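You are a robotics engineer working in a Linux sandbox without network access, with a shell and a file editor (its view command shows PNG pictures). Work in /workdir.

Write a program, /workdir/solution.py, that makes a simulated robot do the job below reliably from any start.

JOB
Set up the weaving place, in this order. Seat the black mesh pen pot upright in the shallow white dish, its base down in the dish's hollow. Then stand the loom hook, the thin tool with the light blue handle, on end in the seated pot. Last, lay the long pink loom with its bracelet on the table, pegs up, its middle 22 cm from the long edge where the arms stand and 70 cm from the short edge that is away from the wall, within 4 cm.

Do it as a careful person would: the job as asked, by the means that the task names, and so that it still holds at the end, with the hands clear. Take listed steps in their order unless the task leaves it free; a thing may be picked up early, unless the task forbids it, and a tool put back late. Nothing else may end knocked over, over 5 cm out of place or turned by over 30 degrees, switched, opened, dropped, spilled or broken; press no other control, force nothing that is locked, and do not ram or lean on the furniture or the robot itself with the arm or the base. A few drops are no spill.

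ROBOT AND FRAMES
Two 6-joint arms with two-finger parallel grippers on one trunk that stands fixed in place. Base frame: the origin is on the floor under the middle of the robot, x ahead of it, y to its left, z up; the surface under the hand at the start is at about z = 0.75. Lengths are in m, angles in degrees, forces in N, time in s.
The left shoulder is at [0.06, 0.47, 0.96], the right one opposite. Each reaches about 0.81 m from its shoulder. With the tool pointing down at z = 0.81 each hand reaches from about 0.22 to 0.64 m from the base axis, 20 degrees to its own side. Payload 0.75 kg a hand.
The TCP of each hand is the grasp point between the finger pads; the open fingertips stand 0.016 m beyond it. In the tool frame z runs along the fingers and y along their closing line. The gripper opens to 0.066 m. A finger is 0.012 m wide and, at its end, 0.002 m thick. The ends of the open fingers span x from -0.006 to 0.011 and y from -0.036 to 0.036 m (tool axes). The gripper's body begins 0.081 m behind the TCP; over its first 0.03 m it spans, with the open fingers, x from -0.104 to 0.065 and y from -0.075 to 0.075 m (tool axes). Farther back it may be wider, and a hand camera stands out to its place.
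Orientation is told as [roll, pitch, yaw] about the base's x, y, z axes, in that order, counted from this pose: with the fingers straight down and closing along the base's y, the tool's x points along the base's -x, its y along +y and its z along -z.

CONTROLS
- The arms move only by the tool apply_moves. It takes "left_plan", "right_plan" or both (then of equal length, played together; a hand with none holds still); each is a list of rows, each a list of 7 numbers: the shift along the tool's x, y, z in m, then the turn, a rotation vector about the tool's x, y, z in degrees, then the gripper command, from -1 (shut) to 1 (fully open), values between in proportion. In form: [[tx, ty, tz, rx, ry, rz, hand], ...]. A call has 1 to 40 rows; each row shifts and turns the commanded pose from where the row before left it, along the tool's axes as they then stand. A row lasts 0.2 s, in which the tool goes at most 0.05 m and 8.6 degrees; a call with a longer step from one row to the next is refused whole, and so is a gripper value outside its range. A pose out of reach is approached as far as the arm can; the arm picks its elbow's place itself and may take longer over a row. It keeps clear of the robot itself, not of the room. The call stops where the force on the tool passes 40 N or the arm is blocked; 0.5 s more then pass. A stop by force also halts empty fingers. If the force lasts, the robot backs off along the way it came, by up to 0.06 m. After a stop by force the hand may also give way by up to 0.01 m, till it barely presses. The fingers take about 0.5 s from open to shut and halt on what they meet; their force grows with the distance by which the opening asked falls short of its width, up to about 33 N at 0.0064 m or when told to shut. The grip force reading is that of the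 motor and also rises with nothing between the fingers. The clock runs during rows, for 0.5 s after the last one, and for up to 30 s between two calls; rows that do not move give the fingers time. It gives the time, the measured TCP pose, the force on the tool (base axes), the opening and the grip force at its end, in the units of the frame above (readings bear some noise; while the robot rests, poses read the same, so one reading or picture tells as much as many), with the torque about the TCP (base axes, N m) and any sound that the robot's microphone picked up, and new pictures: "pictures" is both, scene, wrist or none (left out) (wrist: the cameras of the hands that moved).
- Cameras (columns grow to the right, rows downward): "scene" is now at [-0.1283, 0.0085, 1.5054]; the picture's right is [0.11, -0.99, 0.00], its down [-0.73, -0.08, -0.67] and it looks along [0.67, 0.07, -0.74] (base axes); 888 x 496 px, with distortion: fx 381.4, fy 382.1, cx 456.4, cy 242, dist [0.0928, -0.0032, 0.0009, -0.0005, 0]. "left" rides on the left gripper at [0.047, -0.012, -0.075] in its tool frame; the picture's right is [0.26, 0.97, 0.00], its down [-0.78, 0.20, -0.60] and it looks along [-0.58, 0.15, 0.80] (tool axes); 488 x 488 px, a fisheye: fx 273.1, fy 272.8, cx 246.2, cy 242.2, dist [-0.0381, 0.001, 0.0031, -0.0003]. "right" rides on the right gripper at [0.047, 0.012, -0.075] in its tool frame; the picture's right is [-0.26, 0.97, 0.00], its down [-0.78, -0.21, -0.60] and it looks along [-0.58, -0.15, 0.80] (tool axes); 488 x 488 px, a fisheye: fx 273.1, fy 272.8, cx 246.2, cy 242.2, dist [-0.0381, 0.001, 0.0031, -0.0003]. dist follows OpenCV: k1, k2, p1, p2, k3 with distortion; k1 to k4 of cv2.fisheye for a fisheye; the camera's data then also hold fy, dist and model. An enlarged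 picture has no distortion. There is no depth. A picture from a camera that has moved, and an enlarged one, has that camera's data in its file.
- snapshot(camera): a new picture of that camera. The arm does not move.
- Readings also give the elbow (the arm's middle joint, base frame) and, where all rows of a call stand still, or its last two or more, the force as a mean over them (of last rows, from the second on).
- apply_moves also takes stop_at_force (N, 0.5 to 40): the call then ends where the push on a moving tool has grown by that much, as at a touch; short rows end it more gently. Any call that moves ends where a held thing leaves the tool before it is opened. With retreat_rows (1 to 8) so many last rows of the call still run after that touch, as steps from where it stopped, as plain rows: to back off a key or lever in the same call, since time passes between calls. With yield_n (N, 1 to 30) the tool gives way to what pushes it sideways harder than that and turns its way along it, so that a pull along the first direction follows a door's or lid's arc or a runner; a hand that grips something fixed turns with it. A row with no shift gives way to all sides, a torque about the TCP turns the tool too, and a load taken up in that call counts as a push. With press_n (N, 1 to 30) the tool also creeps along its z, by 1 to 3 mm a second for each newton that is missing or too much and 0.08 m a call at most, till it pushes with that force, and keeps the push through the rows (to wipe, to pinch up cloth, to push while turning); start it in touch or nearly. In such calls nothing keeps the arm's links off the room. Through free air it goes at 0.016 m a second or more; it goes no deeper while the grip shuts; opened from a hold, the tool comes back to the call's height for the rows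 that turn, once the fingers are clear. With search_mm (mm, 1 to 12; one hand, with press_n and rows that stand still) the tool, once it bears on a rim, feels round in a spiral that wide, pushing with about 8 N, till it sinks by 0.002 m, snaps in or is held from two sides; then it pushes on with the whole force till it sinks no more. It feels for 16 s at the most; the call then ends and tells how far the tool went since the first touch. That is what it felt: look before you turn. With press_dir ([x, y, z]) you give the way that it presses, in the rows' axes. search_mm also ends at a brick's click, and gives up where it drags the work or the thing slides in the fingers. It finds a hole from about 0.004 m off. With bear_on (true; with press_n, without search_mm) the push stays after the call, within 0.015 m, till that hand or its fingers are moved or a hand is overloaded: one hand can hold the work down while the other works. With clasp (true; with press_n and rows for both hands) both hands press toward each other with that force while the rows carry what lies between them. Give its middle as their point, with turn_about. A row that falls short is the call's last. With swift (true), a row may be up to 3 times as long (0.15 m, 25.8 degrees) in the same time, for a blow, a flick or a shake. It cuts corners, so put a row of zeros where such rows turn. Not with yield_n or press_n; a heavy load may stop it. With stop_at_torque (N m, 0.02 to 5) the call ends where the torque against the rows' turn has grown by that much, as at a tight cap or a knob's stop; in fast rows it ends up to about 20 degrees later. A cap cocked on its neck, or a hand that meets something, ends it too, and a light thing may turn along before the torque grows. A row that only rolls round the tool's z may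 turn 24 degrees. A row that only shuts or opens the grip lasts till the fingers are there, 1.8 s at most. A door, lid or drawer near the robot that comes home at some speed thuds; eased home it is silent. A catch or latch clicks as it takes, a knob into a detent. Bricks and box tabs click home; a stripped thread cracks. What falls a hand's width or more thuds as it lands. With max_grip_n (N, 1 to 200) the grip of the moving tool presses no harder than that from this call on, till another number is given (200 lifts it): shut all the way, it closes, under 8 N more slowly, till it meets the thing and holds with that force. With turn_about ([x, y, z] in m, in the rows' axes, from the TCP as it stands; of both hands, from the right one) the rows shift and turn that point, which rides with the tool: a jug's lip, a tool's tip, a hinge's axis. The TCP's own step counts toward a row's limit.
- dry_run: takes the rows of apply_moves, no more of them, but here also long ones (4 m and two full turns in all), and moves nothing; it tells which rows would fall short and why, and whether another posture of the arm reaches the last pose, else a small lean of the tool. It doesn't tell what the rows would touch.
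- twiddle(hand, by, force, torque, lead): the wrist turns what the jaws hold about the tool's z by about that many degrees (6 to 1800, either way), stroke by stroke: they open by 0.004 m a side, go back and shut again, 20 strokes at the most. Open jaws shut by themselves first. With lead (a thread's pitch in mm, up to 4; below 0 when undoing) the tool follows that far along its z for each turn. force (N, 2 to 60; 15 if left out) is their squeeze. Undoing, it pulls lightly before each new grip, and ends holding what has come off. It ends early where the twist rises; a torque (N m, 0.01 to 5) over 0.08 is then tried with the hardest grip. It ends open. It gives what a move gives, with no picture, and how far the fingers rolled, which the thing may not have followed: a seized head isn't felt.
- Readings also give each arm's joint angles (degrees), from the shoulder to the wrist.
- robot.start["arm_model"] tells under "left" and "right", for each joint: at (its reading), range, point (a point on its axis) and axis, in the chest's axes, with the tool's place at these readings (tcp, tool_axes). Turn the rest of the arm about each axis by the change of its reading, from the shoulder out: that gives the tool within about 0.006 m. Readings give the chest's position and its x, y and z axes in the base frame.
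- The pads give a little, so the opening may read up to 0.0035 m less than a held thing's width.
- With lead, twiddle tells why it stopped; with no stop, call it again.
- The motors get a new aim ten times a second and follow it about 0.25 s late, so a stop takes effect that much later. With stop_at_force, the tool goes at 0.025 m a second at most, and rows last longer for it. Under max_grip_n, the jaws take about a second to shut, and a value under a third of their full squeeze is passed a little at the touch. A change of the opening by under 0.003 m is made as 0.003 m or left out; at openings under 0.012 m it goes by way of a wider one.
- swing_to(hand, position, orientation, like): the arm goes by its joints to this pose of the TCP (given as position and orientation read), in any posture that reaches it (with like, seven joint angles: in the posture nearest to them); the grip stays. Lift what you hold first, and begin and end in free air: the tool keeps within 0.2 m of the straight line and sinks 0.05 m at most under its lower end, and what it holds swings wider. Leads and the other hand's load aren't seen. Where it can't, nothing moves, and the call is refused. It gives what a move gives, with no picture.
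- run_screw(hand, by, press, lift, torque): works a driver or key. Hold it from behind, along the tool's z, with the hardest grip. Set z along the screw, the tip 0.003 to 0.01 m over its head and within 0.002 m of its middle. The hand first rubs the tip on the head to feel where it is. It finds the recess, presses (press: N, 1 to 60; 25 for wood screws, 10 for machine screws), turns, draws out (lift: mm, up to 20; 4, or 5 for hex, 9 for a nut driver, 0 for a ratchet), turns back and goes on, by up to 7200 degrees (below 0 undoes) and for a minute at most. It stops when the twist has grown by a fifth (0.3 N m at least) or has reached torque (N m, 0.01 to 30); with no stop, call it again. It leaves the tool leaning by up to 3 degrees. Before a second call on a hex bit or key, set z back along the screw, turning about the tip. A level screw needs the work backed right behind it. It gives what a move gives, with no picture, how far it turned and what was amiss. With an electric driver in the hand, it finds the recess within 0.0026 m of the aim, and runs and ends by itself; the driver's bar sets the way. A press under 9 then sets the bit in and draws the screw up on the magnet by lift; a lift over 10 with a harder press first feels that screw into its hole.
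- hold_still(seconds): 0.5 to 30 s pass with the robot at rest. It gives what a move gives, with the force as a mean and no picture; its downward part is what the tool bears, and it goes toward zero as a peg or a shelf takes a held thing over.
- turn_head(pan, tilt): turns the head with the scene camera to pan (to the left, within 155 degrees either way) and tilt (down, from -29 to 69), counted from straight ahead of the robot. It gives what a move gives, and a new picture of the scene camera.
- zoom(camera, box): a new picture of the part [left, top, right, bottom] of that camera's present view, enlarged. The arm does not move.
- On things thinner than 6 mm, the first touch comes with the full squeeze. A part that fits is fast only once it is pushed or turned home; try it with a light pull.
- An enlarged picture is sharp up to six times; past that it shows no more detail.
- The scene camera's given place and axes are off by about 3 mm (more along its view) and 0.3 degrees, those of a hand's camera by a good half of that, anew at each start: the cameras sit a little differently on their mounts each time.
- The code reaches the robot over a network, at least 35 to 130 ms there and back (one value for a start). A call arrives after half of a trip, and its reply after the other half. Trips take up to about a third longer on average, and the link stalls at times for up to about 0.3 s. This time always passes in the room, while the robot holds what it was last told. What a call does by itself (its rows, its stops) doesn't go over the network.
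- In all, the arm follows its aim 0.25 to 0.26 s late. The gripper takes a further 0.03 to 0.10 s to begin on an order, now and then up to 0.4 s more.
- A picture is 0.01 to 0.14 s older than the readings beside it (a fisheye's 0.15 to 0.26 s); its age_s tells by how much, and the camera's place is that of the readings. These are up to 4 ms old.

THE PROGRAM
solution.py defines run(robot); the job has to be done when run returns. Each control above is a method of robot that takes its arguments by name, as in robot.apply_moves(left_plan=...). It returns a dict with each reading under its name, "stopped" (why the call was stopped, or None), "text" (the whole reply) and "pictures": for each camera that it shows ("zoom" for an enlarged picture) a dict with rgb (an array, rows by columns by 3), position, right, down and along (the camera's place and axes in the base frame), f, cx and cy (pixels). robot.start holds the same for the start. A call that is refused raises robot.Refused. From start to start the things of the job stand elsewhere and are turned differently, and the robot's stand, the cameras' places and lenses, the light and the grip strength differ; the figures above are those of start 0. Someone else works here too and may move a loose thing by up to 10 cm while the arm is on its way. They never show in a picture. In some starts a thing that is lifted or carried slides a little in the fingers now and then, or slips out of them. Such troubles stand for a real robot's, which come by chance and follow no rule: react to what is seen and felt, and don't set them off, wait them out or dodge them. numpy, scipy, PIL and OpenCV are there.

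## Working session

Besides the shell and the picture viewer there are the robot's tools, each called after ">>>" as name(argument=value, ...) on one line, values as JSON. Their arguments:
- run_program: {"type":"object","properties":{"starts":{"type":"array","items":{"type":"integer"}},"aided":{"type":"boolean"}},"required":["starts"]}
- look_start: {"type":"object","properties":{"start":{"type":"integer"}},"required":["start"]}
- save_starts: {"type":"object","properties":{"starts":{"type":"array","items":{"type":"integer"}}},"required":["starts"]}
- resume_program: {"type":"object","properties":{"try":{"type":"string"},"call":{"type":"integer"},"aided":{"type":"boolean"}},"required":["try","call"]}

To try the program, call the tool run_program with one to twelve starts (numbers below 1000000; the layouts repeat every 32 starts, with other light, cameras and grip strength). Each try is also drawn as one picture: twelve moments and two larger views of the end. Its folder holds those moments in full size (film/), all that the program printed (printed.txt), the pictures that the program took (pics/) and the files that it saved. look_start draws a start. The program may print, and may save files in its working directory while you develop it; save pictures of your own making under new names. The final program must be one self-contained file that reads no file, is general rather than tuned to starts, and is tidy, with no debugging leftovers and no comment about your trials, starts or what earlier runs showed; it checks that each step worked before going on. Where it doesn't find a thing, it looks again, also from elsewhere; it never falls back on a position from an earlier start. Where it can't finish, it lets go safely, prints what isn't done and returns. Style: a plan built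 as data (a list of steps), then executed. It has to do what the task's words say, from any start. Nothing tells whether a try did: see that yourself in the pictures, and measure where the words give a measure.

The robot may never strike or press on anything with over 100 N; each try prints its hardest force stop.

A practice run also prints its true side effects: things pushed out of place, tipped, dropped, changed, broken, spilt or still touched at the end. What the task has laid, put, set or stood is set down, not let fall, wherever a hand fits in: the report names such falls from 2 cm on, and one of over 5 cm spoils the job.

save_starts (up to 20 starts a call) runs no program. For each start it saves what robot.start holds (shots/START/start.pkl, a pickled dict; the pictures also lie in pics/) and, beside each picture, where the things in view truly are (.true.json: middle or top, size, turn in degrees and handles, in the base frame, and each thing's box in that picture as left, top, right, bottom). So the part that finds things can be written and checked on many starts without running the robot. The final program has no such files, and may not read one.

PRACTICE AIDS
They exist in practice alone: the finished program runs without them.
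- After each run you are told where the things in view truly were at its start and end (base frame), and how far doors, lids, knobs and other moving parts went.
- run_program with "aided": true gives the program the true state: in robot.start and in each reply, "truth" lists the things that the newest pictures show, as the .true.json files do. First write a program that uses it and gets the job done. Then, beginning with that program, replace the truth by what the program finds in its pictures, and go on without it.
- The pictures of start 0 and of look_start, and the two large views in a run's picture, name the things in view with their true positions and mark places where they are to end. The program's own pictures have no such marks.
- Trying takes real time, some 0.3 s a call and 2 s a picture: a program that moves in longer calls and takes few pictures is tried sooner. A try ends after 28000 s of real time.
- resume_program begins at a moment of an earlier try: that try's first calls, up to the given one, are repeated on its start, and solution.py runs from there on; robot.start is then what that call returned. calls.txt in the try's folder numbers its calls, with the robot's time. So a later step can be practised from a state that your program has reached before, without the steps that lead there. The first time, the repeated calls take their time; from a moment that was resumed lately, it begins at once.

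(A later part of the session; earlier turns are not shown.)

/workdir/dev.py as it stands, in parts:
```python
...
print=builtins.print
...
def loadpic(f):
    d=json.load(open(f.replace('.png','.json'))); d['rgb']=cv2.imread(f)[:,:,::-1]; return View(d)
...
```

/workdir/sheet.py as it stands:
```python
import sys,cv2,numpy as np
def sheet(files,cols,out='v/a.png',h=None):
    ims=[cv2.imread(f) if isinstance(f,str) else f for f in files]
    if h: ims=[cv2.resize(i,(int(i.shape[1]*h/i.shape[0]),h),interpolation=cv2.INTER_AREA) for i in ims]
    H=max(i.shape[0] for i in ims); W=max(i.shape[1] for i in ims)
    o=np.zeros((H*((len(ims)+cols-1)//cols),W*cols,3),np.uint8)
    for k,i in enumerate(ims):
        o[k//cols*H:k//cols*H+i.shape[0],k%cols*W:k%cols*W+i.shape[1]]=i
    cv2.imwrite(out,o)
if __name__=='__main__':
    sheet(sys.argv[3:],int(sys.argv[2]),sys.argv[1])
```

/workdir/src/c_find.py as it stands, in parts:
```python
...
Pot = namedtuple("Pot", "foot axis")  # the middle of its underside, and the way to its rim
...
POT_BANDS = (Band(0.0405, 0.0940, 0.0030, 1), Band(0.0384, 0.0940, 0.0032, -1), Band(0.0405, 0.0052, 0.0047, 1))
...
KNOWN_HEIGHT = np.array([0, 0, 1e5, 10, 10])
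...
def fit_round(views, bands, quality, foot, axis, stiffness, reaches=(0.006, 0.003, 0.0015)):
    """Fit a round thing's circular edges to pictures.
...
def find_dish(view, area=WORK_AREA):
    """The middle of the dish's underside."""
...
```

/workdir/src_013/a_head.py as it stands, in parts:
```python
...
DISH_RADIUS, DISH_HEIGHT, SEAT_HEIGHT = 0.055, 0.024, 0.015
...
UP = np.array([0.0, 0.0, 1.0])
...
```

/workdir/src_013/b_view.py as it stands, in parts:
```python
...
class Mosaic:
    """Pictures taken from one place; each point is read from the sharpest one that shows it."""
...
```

>>> run_program(starts=[100,101,102,103,104,105,106,107,108,109,110,111], aided=false)

```text
start 100: the program ran to its end; ended at 261 s after 201 calls; force stops 0; side effects: none; picture: runs/018_start100/film.png
truly, at the start (base frame, m): pen pot middle [0.607, 0.052, 0.799], turned 35.0 degrees; dish top [0.36, 0.025, 0.758], turned -90.0 degrees; loom hook middle [0.34, -0.365, 0.756], turned 88.0 degrees; pot top [0.607, 0.052, 0.754], turned 35.0 degrees; pink peg loom middle [0.37, -0.118, 0.765], turned -27.0 degrees; craft table top [0.58, -0.19, 0.75], turned -90.0 degrees; count key middle [0.434, 0.148, 0.78], slid to -0.0 (shut 0.0, open 0.002); starburst bracelet middle [0.37, -0.12, 0.774], turned -27.0 degrees; clear key middle [0.436, 0.18, 0.78], slid to -0.0 (shut 0.0, open 0.002); rubber band middle [0.354, 0.102, 0.751]; rubber band middle [0.354, 0.124, 0.751]; rubber band middle [0.325, 0.102, 0.751]; rubber band middle [0.328, 0.124, 0.751]; band counter middle [0.42, 0.16, 0.764], turned 90.0 degrees; rubber band middle [0.353, 0.146, 0.751]; rubber band middle [0.326, 0.147, 0.751]
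truly, at the end (base frame, m): pen pot middle [0.364, 0.02, 0.814], turned 24.0 degrees; dish top [0.364, 0.02, 0.758], turned -92.0 degrees; loom hook middle [0.358, 0.024, 0.828], turned -37.0 degrees; pot top [0.365, 0.02, 0.769], turned 24.0 degrees; pink peg loom middle [0.519, -0.046, 0.765], turned -39.0 degrees; craft table top [0.58, -0.19, 0.75], turned -90.0 degrees; pencil middle [0.33, -0.53, 0.753], turned 180.0 degrees; clay pendant middle [0.388, -0.524, 0.753], turned -30.0 degrees; bead bowl middle [0.385, 0.36, 0.773], turned -90.0 degrees; felt dauber middle [0.465, -0.49, 0.782], turned -90.0 degrees; clay pendant middle [0.37, -0.604, 0.753], turned -130.0 degrees; bead scale middle [0.45, 0.535, 0.759], turned 90.0 degrees; gel pot lid middle [0.375, -0.675, 0.775], turned 90.0 degrees; blue lid middle [0.535, 0.385, 0.813], turned -90.0 degrees; pot of glazing gel middle [0.375, -0.675, 0.763], turned 90.0 degrees; loom band middle [0.417, -0.285, 0.753], turned -80.0 degrees
truly, parts that move: count key slides from 0 (shut) to 2 (open) mm: -0 at the start, -0 to -0 on the way, -0 at the end; clear key slides from 0 (shut) to 2 (open) mm: -0 at the start, -0 to -0 on the way, -0 at the end; ink pad lid turns from 0 (shut) to 180 (open) degrees: 180 at the start, 180 to 180 on the way, 180 at the end
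Going to seat the pen pot in the dish.
Going to seat the pen pot in the dish.
Going to seat the pen pot in the dish.
Going to stand the loom hook in the pot.
Going to lay the loom in its place.

start 101: the program ran to its end; ended at 173 s after 124 calls; force stops 0; side effects: none; picture: runs/018_start101/film.png
truly, at the start (base frame, m): pen pot middle [0.512, 0.043, 0.799], turned 87.0 degrees; dish top [0.36, -0.025, 0.758], turned -90.0 degrees; loom hook middle [0.34, -0.402, 0.756], turned -90.0 degrees; pot top [0.512, 0.043, 0.754], turned 87.0 degrees; pink peg loom middle [0.37, -0.168, 0.765], turned -27.0 degrees; craft table top [0.58, -0.24, 0.75], turned -90.0 degrees; bead scale middle [0.45, 0.485, 0.759], turned 90.0 degrees; bead scale tare button middle [0.536, 0.54, 0.769], slid to -0.0 (shut 0.0, open 0.002); starburst bracelet middle [0.37, -0.17, 0.774], turned -27.0 degrees; dial middle [0.66, 0.54, 0.798], turned to 0.0 degrees (shut 0.0, open 355.0); bead dish middle [0.36, -0.025, 0.762], turned -90.0 degrees; kitchen timer middle [0.66, 0.54, 0.767], turned 90.0 degrees; blue lid middle [0.535, 0.335, 0.813], turned -90.0 degrees; clear bead box middle [0.475, -0.345, 0.76], turned -80.0 degrees; rubber band middle [0.325, 0.052, 0.751]; rubber band middle [0.354, 0.052, 0.751]
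truly, at the end (base frame, m): pen pot middle [0.361, -0.025, 0.814], turned 78.0 degrees; dish top [0.361, -0.025, 0.758], turned -90.0 degrees; loom hook middle [0.355, -0.022, 0.828], turned -39.0 degrees; pot top [0.363, -0.026, 0.769], turned 78.0 degrees; pink peg loom middle [0.519, -0.093, 0.765], turned -39.0 degrees; craft table top [0.58, -0.24, 0.75], turned -90.0 degrees; pencil middle [0.33, -0.58, 0.753], turned 180.0 degrees; clay pendant middle [0.388, -0.574, 0.753], turned -30.0 degrees; bead scale middle [0.45, 0.485, 0.759], turned 90.0 degrees; felt dauber middle [0.465, -0.54, 0.782], turned -90.0 degrees; bead bowl middle [0.385, 0.31, 0.773], turned -90.0 degrees; clay pendant middle [0.37, -0.654, 0.753], turned -130.0 degrees; letter bead middle [0.4, -0.273, 0.761], turned -83.0 degrees; blue lid middle [0.535, 0.335, 0.813], turned -90.0 degrees; letter bead middle [0.409, -0.274, 0.762], turned 0.0 degrees; letter bead middle [0.418, -0.278, 0.762], turned -87.0 degrees
truly, parts that move: bead scale tare button slides from 0 (shut) to 2 (open) mm: -0 at the start, -0 to -0 on the way, -0 at the end; dial turns from 0 (shut) to 355 (open) degrees: 0 at the start, 0 to 0 on the way, 0 at the end; clear key slides from 0 (shut) to 2 (open) mm: -0 at the start, -0 to -0 on the way, -0 at the end; count key slides from 0 (shut) to 2 (open) mm: -0 at the start, -0 to -0 on the way, -0 at the end; ink pad lid turns from 0 (shut) to 180 (open) degrees: 180 at the start, 180 to 180 on the way, 180 at the end
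Going to seat the pen pot in the dish.
Going to stand the loom hook in the pot.
Going to lay the loom in its place.

start 102: the program ran to its end; ended at 165 s after 125 calls; force stops 0; side effects: none; picture: runs/018_start102/film.png
truly, at the start (base frame, m): pen pot middle [0.603, 0.067, 0.799], turned 75.0 degrees; dish top [0.41, 0.025, 0.758], turned -90.0 degrees; loom hook middle [0.39, -0.352, 0.756], turned -90.0 degrees; pot top [0.603, 0.067, 0.754], turned 75.0 degrees; pink peg loom middle [0.42, -0.118, 0.765], turned -27.0 degrees; craft table top [0.63, -0.19, 0.75], turned -90.0 degrees; rubber band middle [0.376, 0.147, 0.751]; rubber band middle [0.378, 0.124, 0.751]; rubber band middle [0.375, 0.102, 0.751]; rubber band middle [0.378, 0.171, 0.751]; rubber band middle [0.404, 0.124, 0.751]; rubber band middle [0.403, 0.146, 0.751]; rubber band middle [0.375, 0.195, 0.751]; rubber band middle [0.404, 0.102, 0.751]; rubber band middle [0.403, 0.169, 0.751]; rubber band middle [0.401, 0.195, 0.751]
truly, at the end (base frame, m): pen pot middle [0.411, 0.025, 0.814], turned 62.0 degrees; dish top [0.411, 0.025, 0.758], turned -91.0 degrees; loom hook middle [0.41, 0.031, 0.828], turned -50.0 degrees; pot top [0.412, 0.024, 0.769], turned 62.0 degrees; pink peg loom middle [0.566, -0.04, 0.765], turned -40.0 degrees; craft table top [0.63, -0.19, 0.75], turned -90.0 degrees; pencil middle [0.38, -0.53, 0.753], turned 180.0 degrees; clay pendant middle [0.438, -0.524, 0.753], turned -30.0 degrees; bead bowl middle [0.435, 0.36, 0.773], turned -90.0 degrees; clay pendant middle [0.42, -0.604, 0.753], turned -130.0 degrees; felt dauber middle [0.515, -0.49, 0.782], turned -90.0 degrees; gel pot lid middle [0.425, -0.675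, 0.775], turned 90.0 degrees; bead scale middle [0.5, 0.535, 0.759], turned 90.0 degrees; pot of glazing gel middle [0.425, -0.675, 0.763], turned 90.0 degrees; blue lid middle [0.585, 0.385, 0.813], turned -90.0 degrees; rubber band middle [0.377, 0.217, 0.751]
truly, parts that move: count key slides from 0 (shut) to 2 (open) mm: -0 at the start, -0 to -0 on the way, -0 at the end; clear key slides from 0 (shut) to 2 (open) mm: -0 at the start, -0 to -0 on the way, -0 at the end; ink pad lid turns from 0 (shut) to 180 (open) degrees: 180 at the start, 180 to 180 on the way, 180 at the end
Going to seat the pen pot in the dish.
Going to stand the loom hook in the pot.
Going to lay the loom in its place.

start 103: the program ran to its end; ended at 244 s after 184 calls; force stops 0; side effects: none; picture: runs/018_start103/film.png
truly, at the start (base frame, m): pen pot middle [0.485, -0.101, 0.799], turned -62.0 degrees; dish top [0.31, 0.025, 0.758], turned -90.0 degrees; loom hook middle [0.29, -0.352, 0.756], turned -90.0 degrees; pink peg loom middle [0.32, -0.118, 0.765], turned -27.0 degrees; craft table top [0.53, -0.19, 0.75], turned -90.0 degrees; count key middle [0.384, 0.148, 0.78], slid to -0.0 (shut 0.0, open 0.002); bead dish middle [0.31, 0.025, 0.762], turned -90.0 degrees; clear key middle [0.386, 0.18, 0.78], slid to -0.0 (shut 0.0, open 0.002); band counter middle [0.37, 0.16, 0.764], turned 90.0 degrees; rubber band middle [0.304, 0.102, 0.751]; rubber band middle [0.304, 0.124, 0.751]; rubber band middle [0.275, 0.102, 0.751]; rubber band middle [0.303, 0.145, 0.751]; rubber band middle [0.278, 0.124, 0.751]; rubber band middle [0.276, 0.147, 0.751]; rubber band middle [0.303, 0.169, 0.751]
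truly, at the end (base frame, m): pen pot middle [0.308, 0.025, 0.814], turned -44.0 degrees; dish top [0.308, 0.025, 0.758], turned -93.0 degrees; loom hook middle [0.305, 0.031, 0.828], turned -42.0 degrees; pot top [0.308, 0.025, 0.769], turned -44.0 degrees; pink peg loom middle [0.465, -0.04, 0.765], turned -39.0 degrees; craft table top [0.53, -0.19, 0.75], turned -90.0 degrees; pencil middle [0.28, -0.53, 0.753], turned 180.0 degrees; felt dauber middle [0.415, -0.49, 0.782], turned -90.0 degrees; clay pendant middle [0.338, -0.524, 0.753], turned -30.0 degrees; bead bowl middle [0.335, 0.36, 0.773], turned -90.0 degrees; bead scale middle [0.4, 0.535, 0.759], turned 90.0 degrees; blue lid middle [0.485, 0.385, 0.813], turned -90.0 degrees; clay pendant middle [0.32, -0.604, 0.753], turned -130.0 degrees; gel pot lid middle [0.325, -0.675, 0.775], turned 90.0 degrees; tub of blue beads middle [0.485, 0.385, 0.783], turned -90.0 degrees; pot of glazing gel middle [0.325, -0.675, 0.763], turned 90.0 degrees
truly, parts that move: count key slides from 0 (shut) to 2 (open) mm: -0 at the start, -0 to -0 on the way, -0 at the end; clear key slides from 0 (shut) to 2 (open) mm: -0 at the start, -0 to -0 on the way, -0 at the end; bead scale tare button slides from 0 (shut) to 2 (open) mm: -0 at the start, -0 to -0 on the way, -0 at the end; press lever turns from 0 (shut) to 62 (open) degrees: -0 at the start, -0 to -0 on the way, -0 at the end
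Going to seat the pen pot in the dish.
Trouble: the pot is no longer where it was
Going to seat the pen pot in the dish.
Going to seat the pen pot in the dish.
Going to stand the loom hook in the pot.
Going to lay the loom in its place.

start 104: the program ran to its end; ended at 180 s after 125 calls; force stops 0; side effects: none; picture: runs/018_start104/film.png
truly, at the start (base frame, m): pen pot middle [0.57, 0.033, 0.799], turned 123.0 degrees; dish top [0.36, 0.025, 0.758], turned -90.0 degrees; loom hook middle [0.336, -0.37, 0.756], turned -116.0 degrees; pot top [0.57, 0.033, 0.754], turned 123.0 degrees; pink peg loom middle [0.37, -0.118, 0.765], turned -27.0 degrees; craft table top [0.58, -0.19, 0.75], turned -90.0 degrees; count key middle [0.434, 0.148, 0.78], slid to -0.0 (shut 0.0, open 0.002); clear key middle [0.436, 0.18, 0.78], slid to -0.0 (shut 0.0, open 0.002); rubber band middle [0.328, 0.124, 0.751]; rubber band middle [0.326, 0.147, 0.751]; rubber band middle [0.354, 0.124, 0.751]; rubber band middle [0.353, 0.145, 0.751]; rubber band middle [0.325, 0.102, 0.751]; rubber band middle [0.328, 0.171, 0.751]; rubber band middle [0.354, 0.102, 0.751]; rubber band middle [0.353, 0.169, 0.751]
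truly, at the end (base frame, m): pen pot middle [0.36, 0.025, 0.814], turned 93.0 degrees; dish top [0.36, 0.025, 0.758], turned -91.0 degrees; loom hook middle [0.358, 0.032, 0.828], turned -49.0 degrees; pot top [0.361, 0.024, 0.769], turned 93.0 degrees; pink peg loom middle [0.52, -0.034, 0.765], turned -35.0 degrees; craft table top [0.58, -0.19, 0.75], turned -90.0 degrees; pencil middle [0.33, -0.53, 0.753], turned 180.0 degrees; clay pendant middle [0.388, -0.524, 0.753], turned -30.0 degrees; bead bowl middle [0.385, 0.36, 0.773], turned -90.0 degrees; felt dauber middle [0.465, -0.49, 0.782], turned -90.0 degrees; clay pendant middle [0.37, -0.604, 0.753], turned -130.0 degrees; bead scale middle [0.45, 0.535, 0.759], turned 90.0 degrees; gel pot lid middle [0.375, -0.675, 0.775], turned 90.0 degrees; blue lid middle [0.535, 0.385, 0.813], turned -90.0 degrees; pot of glazing gel middle [0.375, -0.675, 0.763], turned 90.0 degrees; tub of blue beads middle [0.535, 0.385, 0.783], turned -90.0 degrees
truly, parts that move: count key slides from 0 (shut) to 2 (open) mm: -0 at the start, -0 to -0 on the way, -0 at the end; clear key slides from 0 (shut) to 2 (open) mm: -0 at the start, -0 to -0 on the way, -0 at the end; ink pad lid turns from 0 (shut) to 180 (open) degrees: 180 at the start, 180 to 180 on the way, 180 at the end
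Going to seat the pen pot in the dish.
Going to stand the loom hook in the pot.
Going to lay the loom in its place.

start 105: the program ran to its end; ended at 208 s after 160 calls; force stops 0; side effects: none; picture: runs/018_start105/film.png
truly, at the start (base frame, m): pen pot middle [0.565, -0.083, 0.799], turned 63.0 degrees; dish top [0.36, 0.025, 0.758], turned -90.0 degrees; loom hook middle [0.34, -0.352, 0.756], turned -90.0 degrees; pink peg loom middle [0.37, -0.118, 0.765], turned -27.0 degrees; craft table top [0.58, -0.19, 0.75], turned -90.0 degrees; bead dish middle [0.36, 0.025, 0.762], turned -90.0 degrees; count key middle [0.434, 0.148, 0.78], slid to -0.0 (shut 0.0, open 0.002); rubber band middle [0.354, 0.102, 0.751]; rubber band middle [0.325, 0.102, 0.751]; letter bead middle [0.403, -0.23, 0.762], turned -88.0 degrees; letter bead middle [0.4, -0.223, 0.761], turned -83.0 degrees; letter bead middle [0.398, -0.215, 0.761], turned 116.0 degrees; letter bead middle [0.402, -0.238, 0.762], turned 97.0 degrees; letter bead middle [0.409, -0.224, 0.762], turned 0.0 degrees; letter bead middle [0.404, -0.211, 0.761], turned -65.0 degrees; rubber band middle [0.354, 0.124, 0.751]
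truly, at the end (base frame, m): pen pot middle [0.361, 0.027, 0.814], turned 85.0 degrees; dish top [0.361, 0.027, 0.758], turned -90.0 degrees; loom hook middle [0.356, 0.03, 0.828], turned -35.0 degrees; pot top [0.361, 0.028, 0.769], turned 85.0 degrees; pink peg loom middle [0.518, -0.043, 0.765], turned -44.0 degrees; craft table top [0.58, -0.19, 0.75], turned -90.0 degrees; pencil middle [0.33, -0.53, 0.753], turned 180.0 degrees; clay pendant middle [0.388, -0.524, 0.753], turned -30.0 degrees; bead bowl middle [0.385, 0.36, 0.773], turned -90.0 degrees; felt dauber middle [0.465, -0.49, 0.782], turned -90.0 degrees; clay pendant middle [0.37, -0.604, 0.753], turned -130.0 degrees; bead scale middle [0.45, 0.535, 0.759], turned 90.0 degrees; gel pot lid middle [0.375, -0.675, 0.775], turned 90.0 degrees; blue lid middle [0.535, 0.385, 0.813], turned -90.0 degrees; pot of glazing gel middle [0.375, -0.675, 0.763], turned 90.0 degrees; tub of blue beads middle [0.535, 0.385, 0.783], turned -90.0 degrees
truly, parts that move: count key slides from 0 (shut) to 2 (open) mm: -0 at the start, -0 to -0 on the way, -0 at the end; ink pad lid turns from 0 (shut) to 180 (open) degrees: 180 at the start, 180 to 180 on the way, 180 at the end; bead box lid turns from 0 (shut) to 186 (open) degrees: 186 at the start, 186 to 186 on the way, 186 at the end; clear key slides from 0 (shut) to 2 (open) mm: -0 at the start, -0 to -0 on the way, -0 at the end
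Going to seat the pen pot in the dish.
Trouble: the pot is no longer where it was
Going to seat the pen pot in the dish.
Trouble: the pot is no longer where it was
Going to seat the pen pot in the dish.
Going to stand the loom hook in the pot.
Going to lay the loom in its place.

start 106: the program ran to its end; ended at 191 s after 145 calls; force stops 0; side effects: none; picture: runs/018_start106/film.png
truly, at the start (base frame, m): pen pot middle [0.59, 0.043, 0.799], turned -63.0 degrees; dish top [0.41, 0.025, 0.758], turned -90.0 degrees; loom hook middle [0.39, -0.352, 0.756], turned -90.0 degrees; pink peg loom middle [0.42, -0.118, 0.765], turned -27.0 degrees; craft table top [0.63, -0.19, 0.75], turned -90.0 degrees; starburst bracelet middle [0.42, -0.12, 0.774], turned -27.0 degrees; clear bead box middle [0.525, -0.295, 0.76], turned -80.0 degrees; rubber band middle [0.375, 0.102, 0.751]; rubber band middle [0.378, 0.124, 0.751]; rubber band middle [0.376, 0.147, 0.751]; rubber band middle [0.378, 0.171, 0.751]; rubber band middle [0.375, 0.194, 0.751]; rubber band middle [0.404, 0.124, 0.751]; rubber band middle [0.404, 0.102, 0.751]; rubber band middle [0.403, 0.145, 0.751]; rubber band middle [0.403, 0.169, 0.751]
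truly, at the end (base frame, m): pen pot middle [0.41, 0.025, 0.814], turned -55.0 degrees; dish top [0.41, 0.025, 0.758], turned -90.0 degrees; loom hook middle [0.412, 0.03, 0.828], turned -72.0 degrees; pot top [0.41, 0.025, 0.769], turned -55.0 degrees; pink peg loom middle [0.568, -0.042, 0.765], turned -39.0 degrees; craft table top [0.63, -0.19, 0.75], turned -90.0 degrees; pencil middle [0.38, -0.53, 0.753], turned 180.0 degrees; clay pendant middle [0.438, -0.525, 0.753], turned -30.0 degrees; bead bowl middle [0.435, 0.36, 0.773], turned -90.0 degrees; clay pendant middle [0.42, -0.604, 0.753], turned -130.0 degrees; felt dauber middle [0.515, -0.49, 0.782], turned -90.0 degrees; gel pot lid middle [0.425, -0.675, 0.775], turned 90.0 degrees; bead scale middle [0.5, 0.535, 0.759], turned 90.0 degrees; pot of glazing gel middle [0.425, -0.675, 0.763], turned 90.0 degrees; blue lid middle [0.585, 0.385, 0.813], turned -90.0 degrees; rubber band middle [0.377, 0.217, 0.751]
truly, parts that move: bead box lid turns from 0 (shut) to 186 (open) degrees: 186 at the start, 186 to 186 on the way, 186 at the end; count key slides from 0 (shut) to 2 (open) mm: -0 at the start, -0 to -0 on the way, -0 at the end; clear key slides from 0 (shut) to 2 (open) mm: -0 at the start, -0 to -0 on the way, -0 at the end; ink pad lid turns from 0 (shut) to 180 (open) degrees: 180 at the start, 180 to 180 on the way, 180 at the end
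Going to seat the pen pot in the dish.
Trouble: the pot is no longer where it was
Going to seat the pen pot in the dish.
Going to stand the loom hook in the pot.
Going to lay the loom in its place.

start 107: the program ran to its end; ended at 188 s after 143 calls; force stops 0; side effects: none; picture: runs/018_start107/film.png
truly, at the start (base frame, m): pen pot middle [0.62, 0.084, 0.799], turned 83.0 degrees; dish top [0.36, 0.025, 0.758], turned -90.0 degrees; loom hook middle [0.34, -0.352, 0.756], turned -90.0 degrees; pink peg loom middle [0.37, -0.118, 0.765], turned -27.0 degrees; craft table top [0.58, -0.19, 0.75], turned -90.0 degrees; starburst bracelet middle [0.37, -0.12, 0.774], turned -27.0 degrees; clear bead box middle [0.475, -0.295, 0.76], turned -80.0 degrees; bead scale middle [0.45, 0.535, 0.759], turned 90.0 degrees; bead scale tare button middle [0.536, 0.59, 0.769], slid to -0.0 (shut 0.0, open 0.002); bead dish middle [0.36, 0.025, 0.762], turned -90.0 degrees; bead box lid middle [0.614, -0.27, 0.759], turned to 186.0 degrees (shut 0.0, open 186.0); felt dauber middle [0.465, -0.49, 0.782], turned -90.0 degrees; dial middle [0.66, 0.59, 0.798], turned to 0.0 degrees (shut 0.0, open 355.0); blue lid middle [0.535, 0.385, 0.813], turned -90.0 degrees; kitchen timer middle [0.66, 0.59, 0.767], turned 90.0 degrees; bead bowl middle [0.385, 0.36, 0.773], turned -90.0 degrees
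truly, at the end (base frame, m): pen pot middle [0.36, 0.025, 0.814], turned 61.0 degrees; dish top [0.36, 0.025, 0.758], turned -90.0 degrees; loom hook middle [0.354, 0.02, 0.828], turned 2.0 degrees; pot top [0.36, 0.026, 0.769], turned 61.0 degrees; pink peg loom middle [0.52, -0.042, 0.765], turned -37.0 degrees; craft table top [0.58, -0.19, 0.75], turned -90.0 degrees; pencil middle [0.33, -0.53, 0.753], turned 180.0 degrees; clay pendant middle [0.388, -0.524, 0.753], turned -30.0 degrees; bead bowl middle [0.385, 0.36, 0.773], turned -90.0 degrees; felt dauber middle [0.465, -0.49, 0.782], turned -90.0 degrees; clay pendant middle [0.37, -0.604, 0.753], turned -130.0 degrees; bead scale middle [0.45, 0.535, 0.759], turned 90.0 degrees; blue lid middle [0.535, 0.385, 0.813], turned -90.0 degrees; gel pot lid middle [0.375, -0.675, 0.775], turned 90.0 degrees; pot of glazing gel middle [0.375, -0.675, 0.763], turned 90.0 degrees; tub of blue beads middle [0.535, 0.385, 0.783], turned -90.0 degrees
truly, parts that move: bead scale tare button slides from 0 (shut) to 2 (open) mm: -0 at the start, -0 to -0 on the way, -0 at the end; bead box lid turns from 0 (shut) to 186 (open) degrees: 186 at the start, 186 to 186 on the way, 186 at the end; dial turns from 0 (shut) to 355 (open) degrees: 0 at the start, 0 to 0 on the way, 0 at the end; clear key slides from 0 (shut) to 2 (open) mm: -0 at the start, -0 to -0 on the way, -0 at the end; count key slides from 0 (shut) to 2 (open) mm: -0 at the start, -0 to -0 on the way, -0 at the end; ink pad lid turns from 0 (shut) to 180 (open) degrees: 180 at the start, 180 to 180 on the way, 180 at the end
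Going to seat the pen pot in the dish.
Trouble: the pot is no longer where it was
Going to seat the pen pot in the dish.
Going to stand the loom hook in the pot.
Going to lay the loom in its place.

start 108: the program ran to its end; ended at 174 s after 126 calls; force stops 0; side effects: none; picture: runs/018_start108/film.png
truly, at the start (base frame, m): pen pot middle [0.575, 0.064, 0.799], turned 167.0 degrees; dish top [0.31, 0.025, 0.758], turned -90.0 degrees; loom hook middle [0.29, -0.352, 0.756], turned -90.0 degrees; pot top [0.575, 0.064, 0.754], turned 167.0 degrees; pink peg loom middle [0.32, -0.118, 0.765], turned -27.0 degrees; craft table top [0.53, -0.19, 0.75], turned -90.0 degrees; bead scale tare button middle [0.486, 0.59, 0.769], slid to -0.0 (shut 0.0, open 0.002); bead scale middle [0.4, 0.535, 0.759], turned 90.0 degrees; starburst bracelet middle [0.32, -0.12, 0.774], turned -27.0 degrees; loom band middle [0.375, -0.292, 0.754], turned -81.0 degrees; clear bead box middle [0.425, -0.295, 0.76], turned -80.0 degrees; dial middle [0.61, 0.59, 0.798], turned to 0.0 degrees (shut 0.0, open 355.0); kitchen timer middle [0.61, 0.59, 0.767], turned 90.0 degrees; bead box lid middle [0.564, -0.27, 0.759], turned to 186.0 degrees (shut 0.0, open 186.0); blue lid middle [0.485, 0.385, 0.813], turned -90.0 degrees; felt dauber middle [0.415, -0.49, 0.782], turned -90.0 degrees
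truly, at the end (base frame, m): pen pot middle [0.31, 0.026, 0.814], turned 136.0 degrees; dish top [0.31, 0.026, 0.758], turned -90.0 degrees; loom hook middle [0.305, 0.03, 0.828], turned -35.0 degrees; pot top [0.31, 0.026, 0.769], turned 136.0 degrees; pink peg loom middle [0.465, -0.04, 0.765], turned -40.0 degrees; craft table top [0.53, -0.19, 0.75], turned -90.0 degrees; pencil middle [0.28, -0.53, 0.753], turned 180.0 degrees; felt dauber middle [0.415, -0.49, 0.782], turned -90.0 degrees; clay pendant middle [0.338, -0.524, 0.753], turned -30.0 degrees; bead bowl middle [0.335, 0.36, 0.773], turned -90.0 degrees; blue lid middle [0.485, 0.385, 0.813], turned -90.0 degrees; bead scale middle [0.4, 0.535, 0.759], turned 90.0 degrees; clay pendant middle [0.32, -0.604, 0.753], turned -130.0 degrees; gel pot lid middle [0.325, -0.675, 0.775], turned 90.0 degrees; tub of blue beads middle [0.485, 0.385, 0.783], turned -90.0 degrees; red lid middle [0.49, 0.3, 0.813], turned -90.0 degrees
truly, parts that move: bead scale tare button slides from 0 (shut) to 2 (open) mm: -0 at the start, -0 to -0 on the way, -0 at the end; dial turns from 0 (shut) to 355 (open) degrees: 0 at the start, 0 to 0 on the way, 0 at the end; bead box lid turns from 0 (shut) to 186 (open) degrees: 186 at the start, 186 to 186 on the way, 186 at the end; count key slides from 0 (shut) to 2 (open) mm: -0 at the start, -0 to -0 on the way, -0 at the end; clear key slides from 0 (shut) to 2 (open) mm: -0 at the start, -0 to -0 on the way, -0 at the end; ink pad lid turns from 0 (shut) to 180 (open) degrees: 180 at the start, 180 to 180 on the way, 180 at the end
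Going to seat the pen pot in the dish.
Going to stand the loom hook in the pot.
Going to lay the loom in its place.

start 109: the program ran to its end; ended at 175 s after 126 calls; force stops 0; side effects: none; picture: runs/018_start109/film.png
truly, at the start (base frame, m): pen pot middle [0.618, 0.103, 0.799], turned 172.0 degrees; dish top [0.36, 0.025, 0.758], turned -90.0 degrees; loom hook middle [0.34, -0.352, 0.756], turned -90.0 degrees; pink peg loom middle [0.37, -0.118, 0.765], turned -27.0 degrees; craft table top [0.58, -0.19, 0.75], turned -90.0 degrees; starburst bracelet middle [0.37, -0.12, 0.774], turned -27.0 degrees; loom band middle [0.413, -0.26, 0.761], turned -88.0 degrees; loom band middle [0.444, -0.25, 0.758], turned -80.0 degrees; clear bead box middle [0.475, -0.295, 0.76], turned -80.0 degrees; bead dish middle [0.36, 0.025, 0.762], turned -90.0 degrees; bead scale middle [0.45, 0.535, 0.759], turned 90.0 degrees; bead box lid middle [0.614, -0.27, 0.759], turned to 186.0 degrees (shut 0.0, open 186.0); bead scale tare button middle [0.536, 0.59, 0.769], slid to -0.0 (shut 0.0, open 0.002); felt dauber middle [0.465, -0.49, 0.782], turned -90.0 degrees; rubber band middle [0.354, 0.102, 0.751]; rubber band middle [0.325, 0.102, 0.751]
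truly, at the end (base frame, m): pen pot middle [0.36, 0.024, 0.814], turned 157.0 degrees; dish top [0.361, 0.025, 0.758], turned -90.0 degrees; loom hook middle [0.357, 0.029, 0.828], turned -47.0 degrees; pot top [0.362, 0.025, 0.769], turned 157.0 degrees; pink peg loom middle [0.52, -0.04, 0.765], turned -36.0 degrees; craft table top [0.58, -0.19, 0.75], turned -90.0 degrees; pencil middle [0.33, -0.53, 0.753], turned 180.0 degrees; clay pendant middle [0.388, -0.524, 0.753], turned -30.0 degrees; bead bowl middle [0.385, 0.36, 0.773], turned -90.0 degrees; felt dauber middle [0.465, -0.49, 0.782], turned -90.0 degrees; clay pendant middle [0.37, -0.604, 0.753], turned -130.0 degrees; bead scale middle [0.45, 0.535, 0.759], turned 90.0 degrees; gel pot lid middle [0.375, -0.675, 0.775], turned 90.0 degrees; blue lid middle [0.535, 0.385, 0.813], turned -90.0 degrees; pot of glazing gel middle [0.375, -0.675, 0.763], turned 90.0 degrees; tub of blue beads middle [0.535, 0.385, 0.783], turned -90.0 degrees
truly, parts that move: bead box lid turns from 0 (shut) to 186 (open) degrees: 186 at the start, 186 to 186 on the way, 186 at the end; bead scale tare button slides from 0 (shut) to 2 (open) mm: -0 at the start, -0 to -0 on the way, -0 at the end; clear key slides from 0 (shut) to 2 (open) mm: -0 at the start, -0 to -0 on the way, -0 at the end; count key slides from 0 (shut) to 2 (open) mm: -0 at the start, -0 to -0 on the way, -0 at the end; ink pad lid turns from 0 (shut) to 180 (open) degrees: 180 at the start, 180 to 180 on the way, 180 at the end
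Going to seat the pen pot in the dish.
Going to stand the loom hook in the pot.
Going to lay the loom in its place.

start 110: the program ran to its end; ended at 170 s after 123 calls; force stops 0; side effects: none; picture: runs/018_start110/film.png
truly, at the start (base frame, m): pen pot middle [0.485, -0.086, 0.799], turned 40.0 degrees; dish top [0.31, 0.025, 0.758], turned -90.0 degrees; loom hook middle [0.271, -0.356, 0.756], turned -97.0 degrees; pink peg loom middle [0.32, -0.118, 0.765], turned -27.0 degrees; craft table top [0.53, -0.19, 0.75], turned -90.0 degrees; bead dish middle [0.31, 0.025, 0.762], turned -90.0 degrees; starburst bracelet middle [0.32, -0.12, 0.774], turned -27.0 degrees; rubber band middle [0.275, 0.102, 0.751]; rubber band middle [0.304, 0.102, 0.751]; count key middle [0.384, 0.148, 0.78], slid to -0.0 (shut 0.0, open 0.002); letter bead middle [0.39, -0.327, 0.755], turned -26.0 degrees; rubber band middle [0.278, 0.124, 0.751]; rubber band middle [0.304, 0.124, 0.751]; clear bead box middle [0.425, -0.295, 0.76], turned -80.0 degrees; letter bead middle [0.387, -0.317, 0.755], turned -15.0 degrees; letter bead middle [0.38, -0.329, 0.755], turned 137.0 degrees
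truly, at the end (base frame, m): pen pot middle [0.31, 0.025, 0.814], turned 66.0 degrees; dish top [0.31, 0.026, 0.758], turned -90.0 degrees; loom hook middle [0.309, 0.03, 0.828], turned -51.0 degrees; pot top [0.31, 0.026, 0.769], turned 66.0 degrees; pink peg loom middle [0.469, -0.034, 0.765], turned -31.0 degrees; craft table top [0.53, -0.19, 0.75], turned -90.0 degrees; pencil middle [0.28, -0.53, 0.753], turned 180.0 degrees; felt dauber middle [0.415, -0.49, 0.782], turned -90.0 degrees; clay pendant middle [0.338, -0.524, 0.753], turned -30.0 degrees; bead bowl middle [0.335, 0.36, 0.773], turned -90.0 degrees; bead scale middle [0.4, 0.535, 0.759], turned 90.0 degrees; blue lid middle [0.485, 0.385, 0.813], turned -90.0 degrees; clay pendant middle [0.32, -0.604, 0.753], turned -130.0 degrees; gel pot lid middle [0.325, -0.675, 0.775], turned 90.0 degrees; tub of blue beads middle [0.485, 0.385, 0.783], turned -90.0 degrees; loom band middle [0.375, -0.292, 0.754], turned -81.0 degrees
truly, parts that move: count key slides from 0 (shut) to 2 (open) mm: -0 at the start, -0 to -0 on the way, -0 at the end; ink pad lid turns from 0 (shut) to 180 (open) degrees: 180 at the start, 180 to 180 on the way, 180 at the end; bead box lid turns from 0 (shut) to 186 (open) degrees: 186 at the start, 186 to 186 on the way, 186 at the end; clear key slides from 0 (shut) to 2 (open) mm: -0 at the start, -0 to -0 on the way, -0 at the end; press lever turns from 0 (shut) to 62 (open) degrees: -0 at the start, -0 to -0 on the way, -0 at the end
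Going to seat the pen pot in the dish.
Going to stand the loom hook in the pot.
Going to lay the loom in its place.

start 111: the program ran to its end; ended at 194 s after 146 calls; force stops 0; side effects: none; picture: runs/018_start111/film.png
truly, at the start (base frame, m): pen pot middle [0.594, -0.017, 0.799], turned 16.0 degrees; dish top [0.36, 0.025, 0.758], turned -90.0 degrees; loom hook middle [0.336, -0.37, 0.756], turned 81.0 degrees; pot top [0.594, -0.017, 0.754], turned 16.0 degrees; pink peg loom middle [0.37, -0.118, 0.765], turned -27.0 degrees; craft table top [0.58, -0.19, 0.75], turned -90.0 degrees; bead scale middle [0.45, 0.535, 0.759], turned 90.0 degrees; bead scale tare button middle [0.536, 0.59, 0.769], slid to -0.0 (shut 0.0, open 0.002); starburst bracelet middle [0.37, -0.12, 0.774], turned -27.0 degrees; clear bead box middle [0.475, -0.295, 0.76], turned -80.0 degrees; dial middle [0.66, 0.59, 0.798], turned to 0.0 degrees (shut 0.0, open 355.0); blue lid middle [0.535, 0.385, 0.813], turned -90.0 degrees; kitchen timer middle [0.66, 0.59, 0.767], turned 90.0 degrees; bead bowl middle [0.385, 0.36, 0.773], turned -90.0 degrees; tub of blue beads middle [0.535, 0.385, 0.783], turned -90.0 degrees; bead dish middle [0.36, 0.025, 0.762], turned -90.0 degrees
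truly, at the end (base frame, m): pen pot middle [0.36, 0.025, 0.814], turned 30.0 degrees; dish top [0.36, 0.025, 0.758], turned -90.0 degrees; loom hook middle [0.359, 0.031, 0.828], turned -55.0 degrees; pot top [0.361, 0.025, 0.769], turned 30.0 degrees; pink peg loom middle [0.516, -0.043, 0.765], turned -39.0 degrees; craft table top [0.58, -0.19, 0.75], turned -90.0 degrees; pencil middle [0.33, -0.53, 0.753], turned 180.0 degrees; clay pendant middle [0.388, -0.524, 0.753], turned -30.0 degrees; bead bowl middle [0.385, 0.36, 0.773], turned -90.0 degrees; felt dauber middle [0.465, -0.49, 0.782], turned -90.0 degrees; clay pendant middle [0.37, -0.604, 0.753], turned -130.0 degrees; bead scale middle [0.45, 0.535, 0.759], turned 90.0 degrees; gel pot lid middle [0.375, -0.675, 0.775], turned 90.0 degrees; blue lid middle [0.535, 0.385, 0.813], turned -90.0 degrees; pot of glazing gel middle [0.375, -0.675, 0.763], turned 90.0 degrees; tub of blue beads middle [0.535, 0.385, 0.783], turned -90.0 degrees
truly, parts that move: bead scale tare button slides from 0 (shut) to 2 (open) mm: -0 at the start, -0 to -0 on the way, -0 at the end; dial turns from 0 (shut) to 355 (open) degrees: 0 at the start, 0 to 0 on the way, 0 at the end; ink pad lid turns from 0 (shut) to 180 (open) degrees: 180 at the start, 180 to 180 on the way, 180 at the end; bead box lid turns from 0 (shut) to 186 (open) degrees: 186 at the start, 186 to 186 on the way, 186 at the end; count key slides from 0 (shut) to 2 (open) mm: -0 at the start, -0 to -0 on the way, -0 at the end; clear key slides from 0 (shut) to 2 (open) mm: -0 at the start, -0 to -0 on the way, -0 at the end
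Going to seat the pen pot in the dish.
Trouble: the pot is no longer where it was
Going to seat the pen pot in the dish.
Going to stand the loom hook in the pot.
Going to lay the loom in its place.
```

View /workdir/runs/018_start100/film.png

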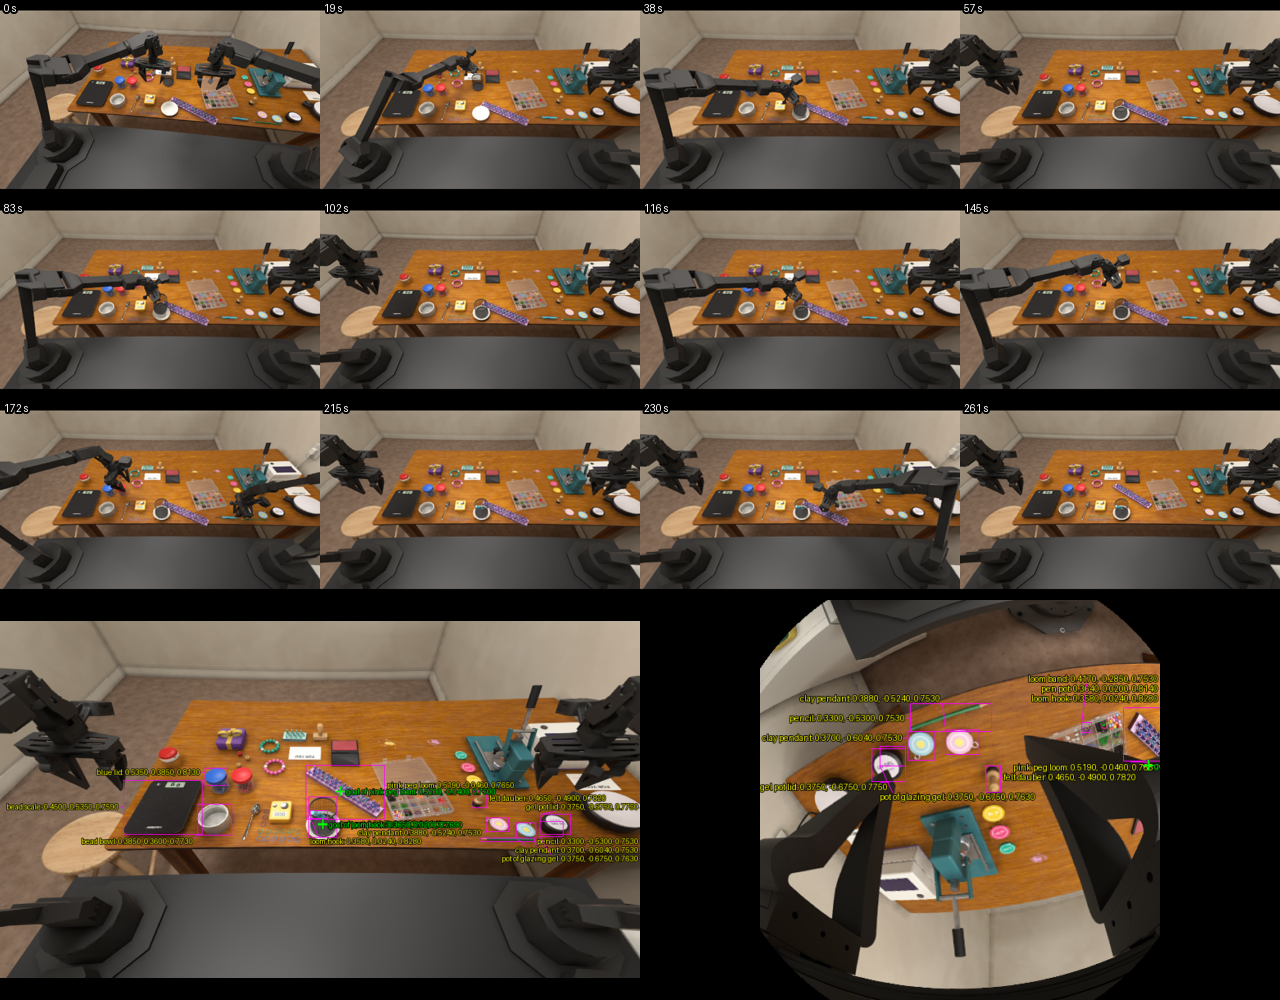

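```bash
cd /workdir && cp solution.py final_018.py && ls runs/018_start100 runs/018_start100/pics | head -150 && cat dev.py && grep -n "turn_head\|zoom" runs/018_start100/calls.txt | head -80
```

```text
runs/018_start100:
calls.txt
film
film.png
pics
printed.txt
solution.py

runs/018_start100/pics:
000_left.json
000_left.png
000_right.json
000_right.png
000_scene.json
000_scene.png
003_scene.json
003_scene.png
005_scene.json
005_scene.png
006_zoom.json
006_zoom.png
007_zoom.json
007_zoom.png
008_zoom.json
008_zoom.png
009_zoom.json
009_zoom.png
010_zoom.json
010_zoom.png
013_left.json
013_left.png
015_left.json
015_left.png
016_zoom.json
016_zoom.png
019_left.json
019_left.png
020_zoom.json
020_zoom.png
027_left.json
027_left.png
028_zoom.json
028_zoom.png
032_left.json
032_left.png
033_zoom.json
033_zoom.png
036_left.json
036_left.png
037_zoom.json
037_zoom.png
048_scene.json
048_scene.png
050_scene.json
050_scene.png
051_zoom.json
051_zoom.png
052_zoom.json
052_zoom.png
053_zoom.json
053_zoom.png
054_zoom.json
054_zoom.png
055_zoom.json
055_zoom.png
056_zoom.json
056_zoom.png
059_left.json
059_left.png
061_left.json
061_left.png
062_zoom.json
062_zoom.png
065_left.json
065_left.png
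066_zoom.json
066_zoom.png
073_left.json
073_left.png
074_zoom.json
074_zoom.png
078_left.json
078_left.png
079_zoom.json
079_zoom.png
082_left.json
082_left.png
083_zoom.json
083_zoom.png
094_scene.json
094_scene.png
096_scene.json
096_scene.png
097_zoom.json
097_zoom.png
098_zoom.json
098_zoom.png
099_zoom.json
099_zoom.png
100_zoom.json
100_zoom.png
101_zoom.json
101_zoom.png
102_zoom.json
102_zoom.png
104_left.json
104_left.png
107_left.json
107_left.png
108_zoom.json
108_zoom.png
111_left.json
111_left.png
112_zoom.json
112_zoom.png
119_left.json
119_left.png
120_zoom.json
120_zoom.png
124_left.json
124_left.png
125_zoom.json
125_zoom.png
127_left.json
127_left.png
128_zoom.json
128_zoom.png
139_scene.json
139_scene.png
141_scene.json
141_scene.png
142_zoom.json
142_zoom.png
143_zoom.json
143_zoom.png
144_zoom.json
144_zoom.png
145_zoom.json
145_zoom.png
146_zoom.json
146_zoom.png
147_zoom.json
147_zoom.png
149_left.json
149_left.png
152_right.json
152_right.png
154_right.json
154_right.png
156_right.json
import pickle,glob,sys,numpy as np,cv2,os,json
np.set_printoptions(suppress=True,precision=3,linewidth=200)
src=''.join(open(f).read() for f in sorted(glob.glob('/workdir/src/[a-y]_*.py')))
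exec(src)
print=builtins.print
LOG=lambda *a:None
from sheet import sheet
def mk(d):
    v=View.__new__(View); v.__dict__.update(d); return v
def data():
    for f in sorted(glob.glob('/workdir/runs/00[67]*/data.pkl')):
        D=pickle.load(open(f,'rb')); D['survey']=[mk(v) for v in D['survey']]; D['wrist']=[(t,mk(v),p,a) for t,v,p,a in D['wrist']]
        yield f.split('/')[-2],D
def loadpic(f):
    d=json.load(open(f.replace('.png','.json'))); d['rgb']=cv2.imread(f)[:,:,::-1]; return View(d)
def show(rgb): return np.ascontiguousarray(rgb[::-1,::-1,::-1])
3:3 4.7 s turn_head
6:6 5.9 s zoom
7:7 6.0 s zoom
8:8 6.0 s zoom
9:9 6.1 s zoom
10:10 7.5 s zoom
15:15 17.4 s zoom
18:18 20.4 s zoom
25:25 29.3 s zoom
29:29 37.8 s zoom
32:32 41.9 s zoom
41:41 55.6 s turn_head
44:44 56.8 s zoom
45:45 56.9 s zoom
46:46 57.0 s zoom
47:47 57.0 s zoom
48:48 58.3 s zoom
49:49 58.6 s zoom
54:54 67.3 s zoom
57:57 70.5 s zoom
64:64 79.8 s zoom
68:68 85.1 s zoom
71:71 88.9 s zoom
80:80 102.5 s turn_head
83:83 103.7 s zoom
84:84 103.7 s zoom
85:85 103.8 s zoom
86:86 103.9 s zoom
87:87 105.0 s zoom
88:88 105.3 s zoom
93:93 113.9 s zoom
96:96 117.1 s zoom
103:103 126.3 s zoom
107:107 131.5 s zoom
110:110 135.2 s zoom
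119:119 149.0 s turn_head
122:122 150.2 s zoom
123:123 150.3 s zoom
124:124 150.4 s zoom
125:125 150.4 s zoom
126:126 151.7 s zoom
127:127 152.0 s zoom
147:147 193.7 s zoom
148:148 194.0 s zoom
151:151 197.2 s zoom
154:154 200.6 s zoom
162:162 216.3 s turn_head
165:165 217.5 s zoom
166:166 217.5 s zoom
167:167 217.6 s zoom
168:168 217.7 s zoom
169:169 218.9 s zoom
170:170 219.1 s zoom
193:193 258.2 s turn_head
196:196 259.4 s zoom
197:197 259.5 s zoom
198:198 259.5 s zoom
199:199 259.6 s zoom
200:200 260.8 s zoom
201:201 261.0 s zoom
```

```bash
cd /workdir && cat sheet.py && cat > t30.py <<'E'
exec(open('dev.py').read())
import sys
def checks(run):
    out=[]
    fs=sorted(glob.glob(f'{run}/pics/*.png'))
    names=[os.path.basename(f) for f in fs]
    for i,n in enumerate(names):
        if n.endswith('scene.png') and i+5<len(names) and all(names[i+k].endswith('zoom.png') for k in range(1,6)):
            sc=loadpic(fs[i]); m=Mosaic([sc]+[loadpic(fs[i+k]) for k in range(1,5)])
            cu=loadpic(fs[i+5])
            dish=find_dish(m)
            if dish is None: print(run,n,'no dish'); continue
            seated=Pot(dish+SEAT_HEIGHT*UP,UP)
            foot,axis,parts=fit_round([cu],POT_BANDS,blackness,*seated,KNOWN_HEIGHT,(0.008,0.005,0.003,0.0015))
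            print(run,n,'dish',dish.round(4),'off',((foot-dish)[:2]*1000).round(1),'lean',np.degrees(axis[:2]).round(1),round(float(np.degrees(np.arccos(axis[2]))),1),parts.round(2))
            out.append(cu.rgb)
    return out
ims=[]
for r in sys.argv[1:]:
    ims+=checks(r)[1:4]
sheet(ims,3) if False else None
H=[cv2.resize(i,(420,420)) for i in ims]
while len(H)%3: H.append(np.zeros_like(H[0]))
cv2.imwrite('v/a.png',np.vstack([np.hstack(H[k:k+3]) for k in range(0,len(H),3)])[:,:,::-1])
E
python t30.py runs/018_start100 runs/018_start103
```

```text
import sys,cv2,numpy as np
def sheet(files,cols,out='v/a.png',h=None):
    ims=[cv2.imread(f) if isinstance(f,str) else f for f in files]
    if h: ims=[cv2.resize(i,(int(i.shape[1]*h/i.shape[0]),h),interpolation=cv2.INTER_AREA) for i in ims]
    H=max(i.shape[0] for i in ims); W=max(i.shape[1] for i in ims)
    o=np.zeros((H*((len(ims)+cols-1)//cols),W*cols,3),np.uint8)
    for k,i in enumerate(ims):
        o[k//cols*H:k//cols*H+i.shape[0],k%cols*W:k%cols*W+i.shape[1]]=i
    cv2.imwrite(out,o)
if __name__=='__main__':
    sheet(sys.argv[3:],int(sys.argv[2]),sys.argv[1])
runs/018_start100 005_scene.png dish [0.359 0.023 0.75 ] off [-23.8 -13.8] lean [11.4 12.3] 17.0 [[0.04 0.1  0.22]]
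runs/018_start100 050_scene.png dish [0.359 0.023 0.75 ] off [0.9 0.8] lean [-4.9 -0.8] 5.0 [[0.5  0.5  0.39]]
runs/018_start100 096_scene.png dish [0.361 0.019 0.75 ] off [ 1.2 -3.4] lean [-4.6  3.3] 5.7 [[0.44 0.47 0.39]]
runs/018_start100 141_scene.png dish [0.363 0.018 0.75 ] off [-1.5 -0.6] lean [-0.1  0.3] 0.4 [[0.53 0.53 0.5 ]]
runs/018_start100 190_scene.png dish [0.363 0.018 0.75 ] off [-0.3 -0.1] lean [-0.8  0.1] 0.8 [[0.49 0.47 0.35]]
runs/018_start100 223_scene.png dish [0.363 0.018 0.75 ] off [-0.6 -0.1] lean [-0.6 -0. ] 0.6 [[0.6  0.72 0.36]]
runs/018_start103 005_scene.png dish [0.315 0.023 0.75 ] off [16.9 -1.8] lean [-16.9   1.8] 17.2 [[0.03 0.11 0.07]]
runs/018_start103 027_scene.png dish [0.315 0.022 0.75 ] off [49.9 -0.2] lean [-33.6  -0.2] 35.9 [[0.04 0.1  0.06]]
runs/018_start103 073_scene.png dish [0.315 0.023 0.75 ] off [-0.3  3.4] lean [-3.4 -4.6] 5.8 [[0.46 0.44 0.39]]
runs/018_start103 119_scene.png dish [0.313 0.023 0.75 ] off [-1.8 -1.3] lean [-0.7  0.5] 0.9 [[0.39 0.44 0.4 ]]
runs/018_start103 172_scene.png dish [0.313 0.023 0.75 ] off [-0.1 -0.1] lean [-1.8  0.2] 1.8 [[0.31 0.47 0.33]]
runs/018_start103 206_scene.png dish [0.313 0.022 0.75 ] off [-0.7 -0.6] lean [-0.2  0.7] 0.7 [[0.42 0.62 0.36]]
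```

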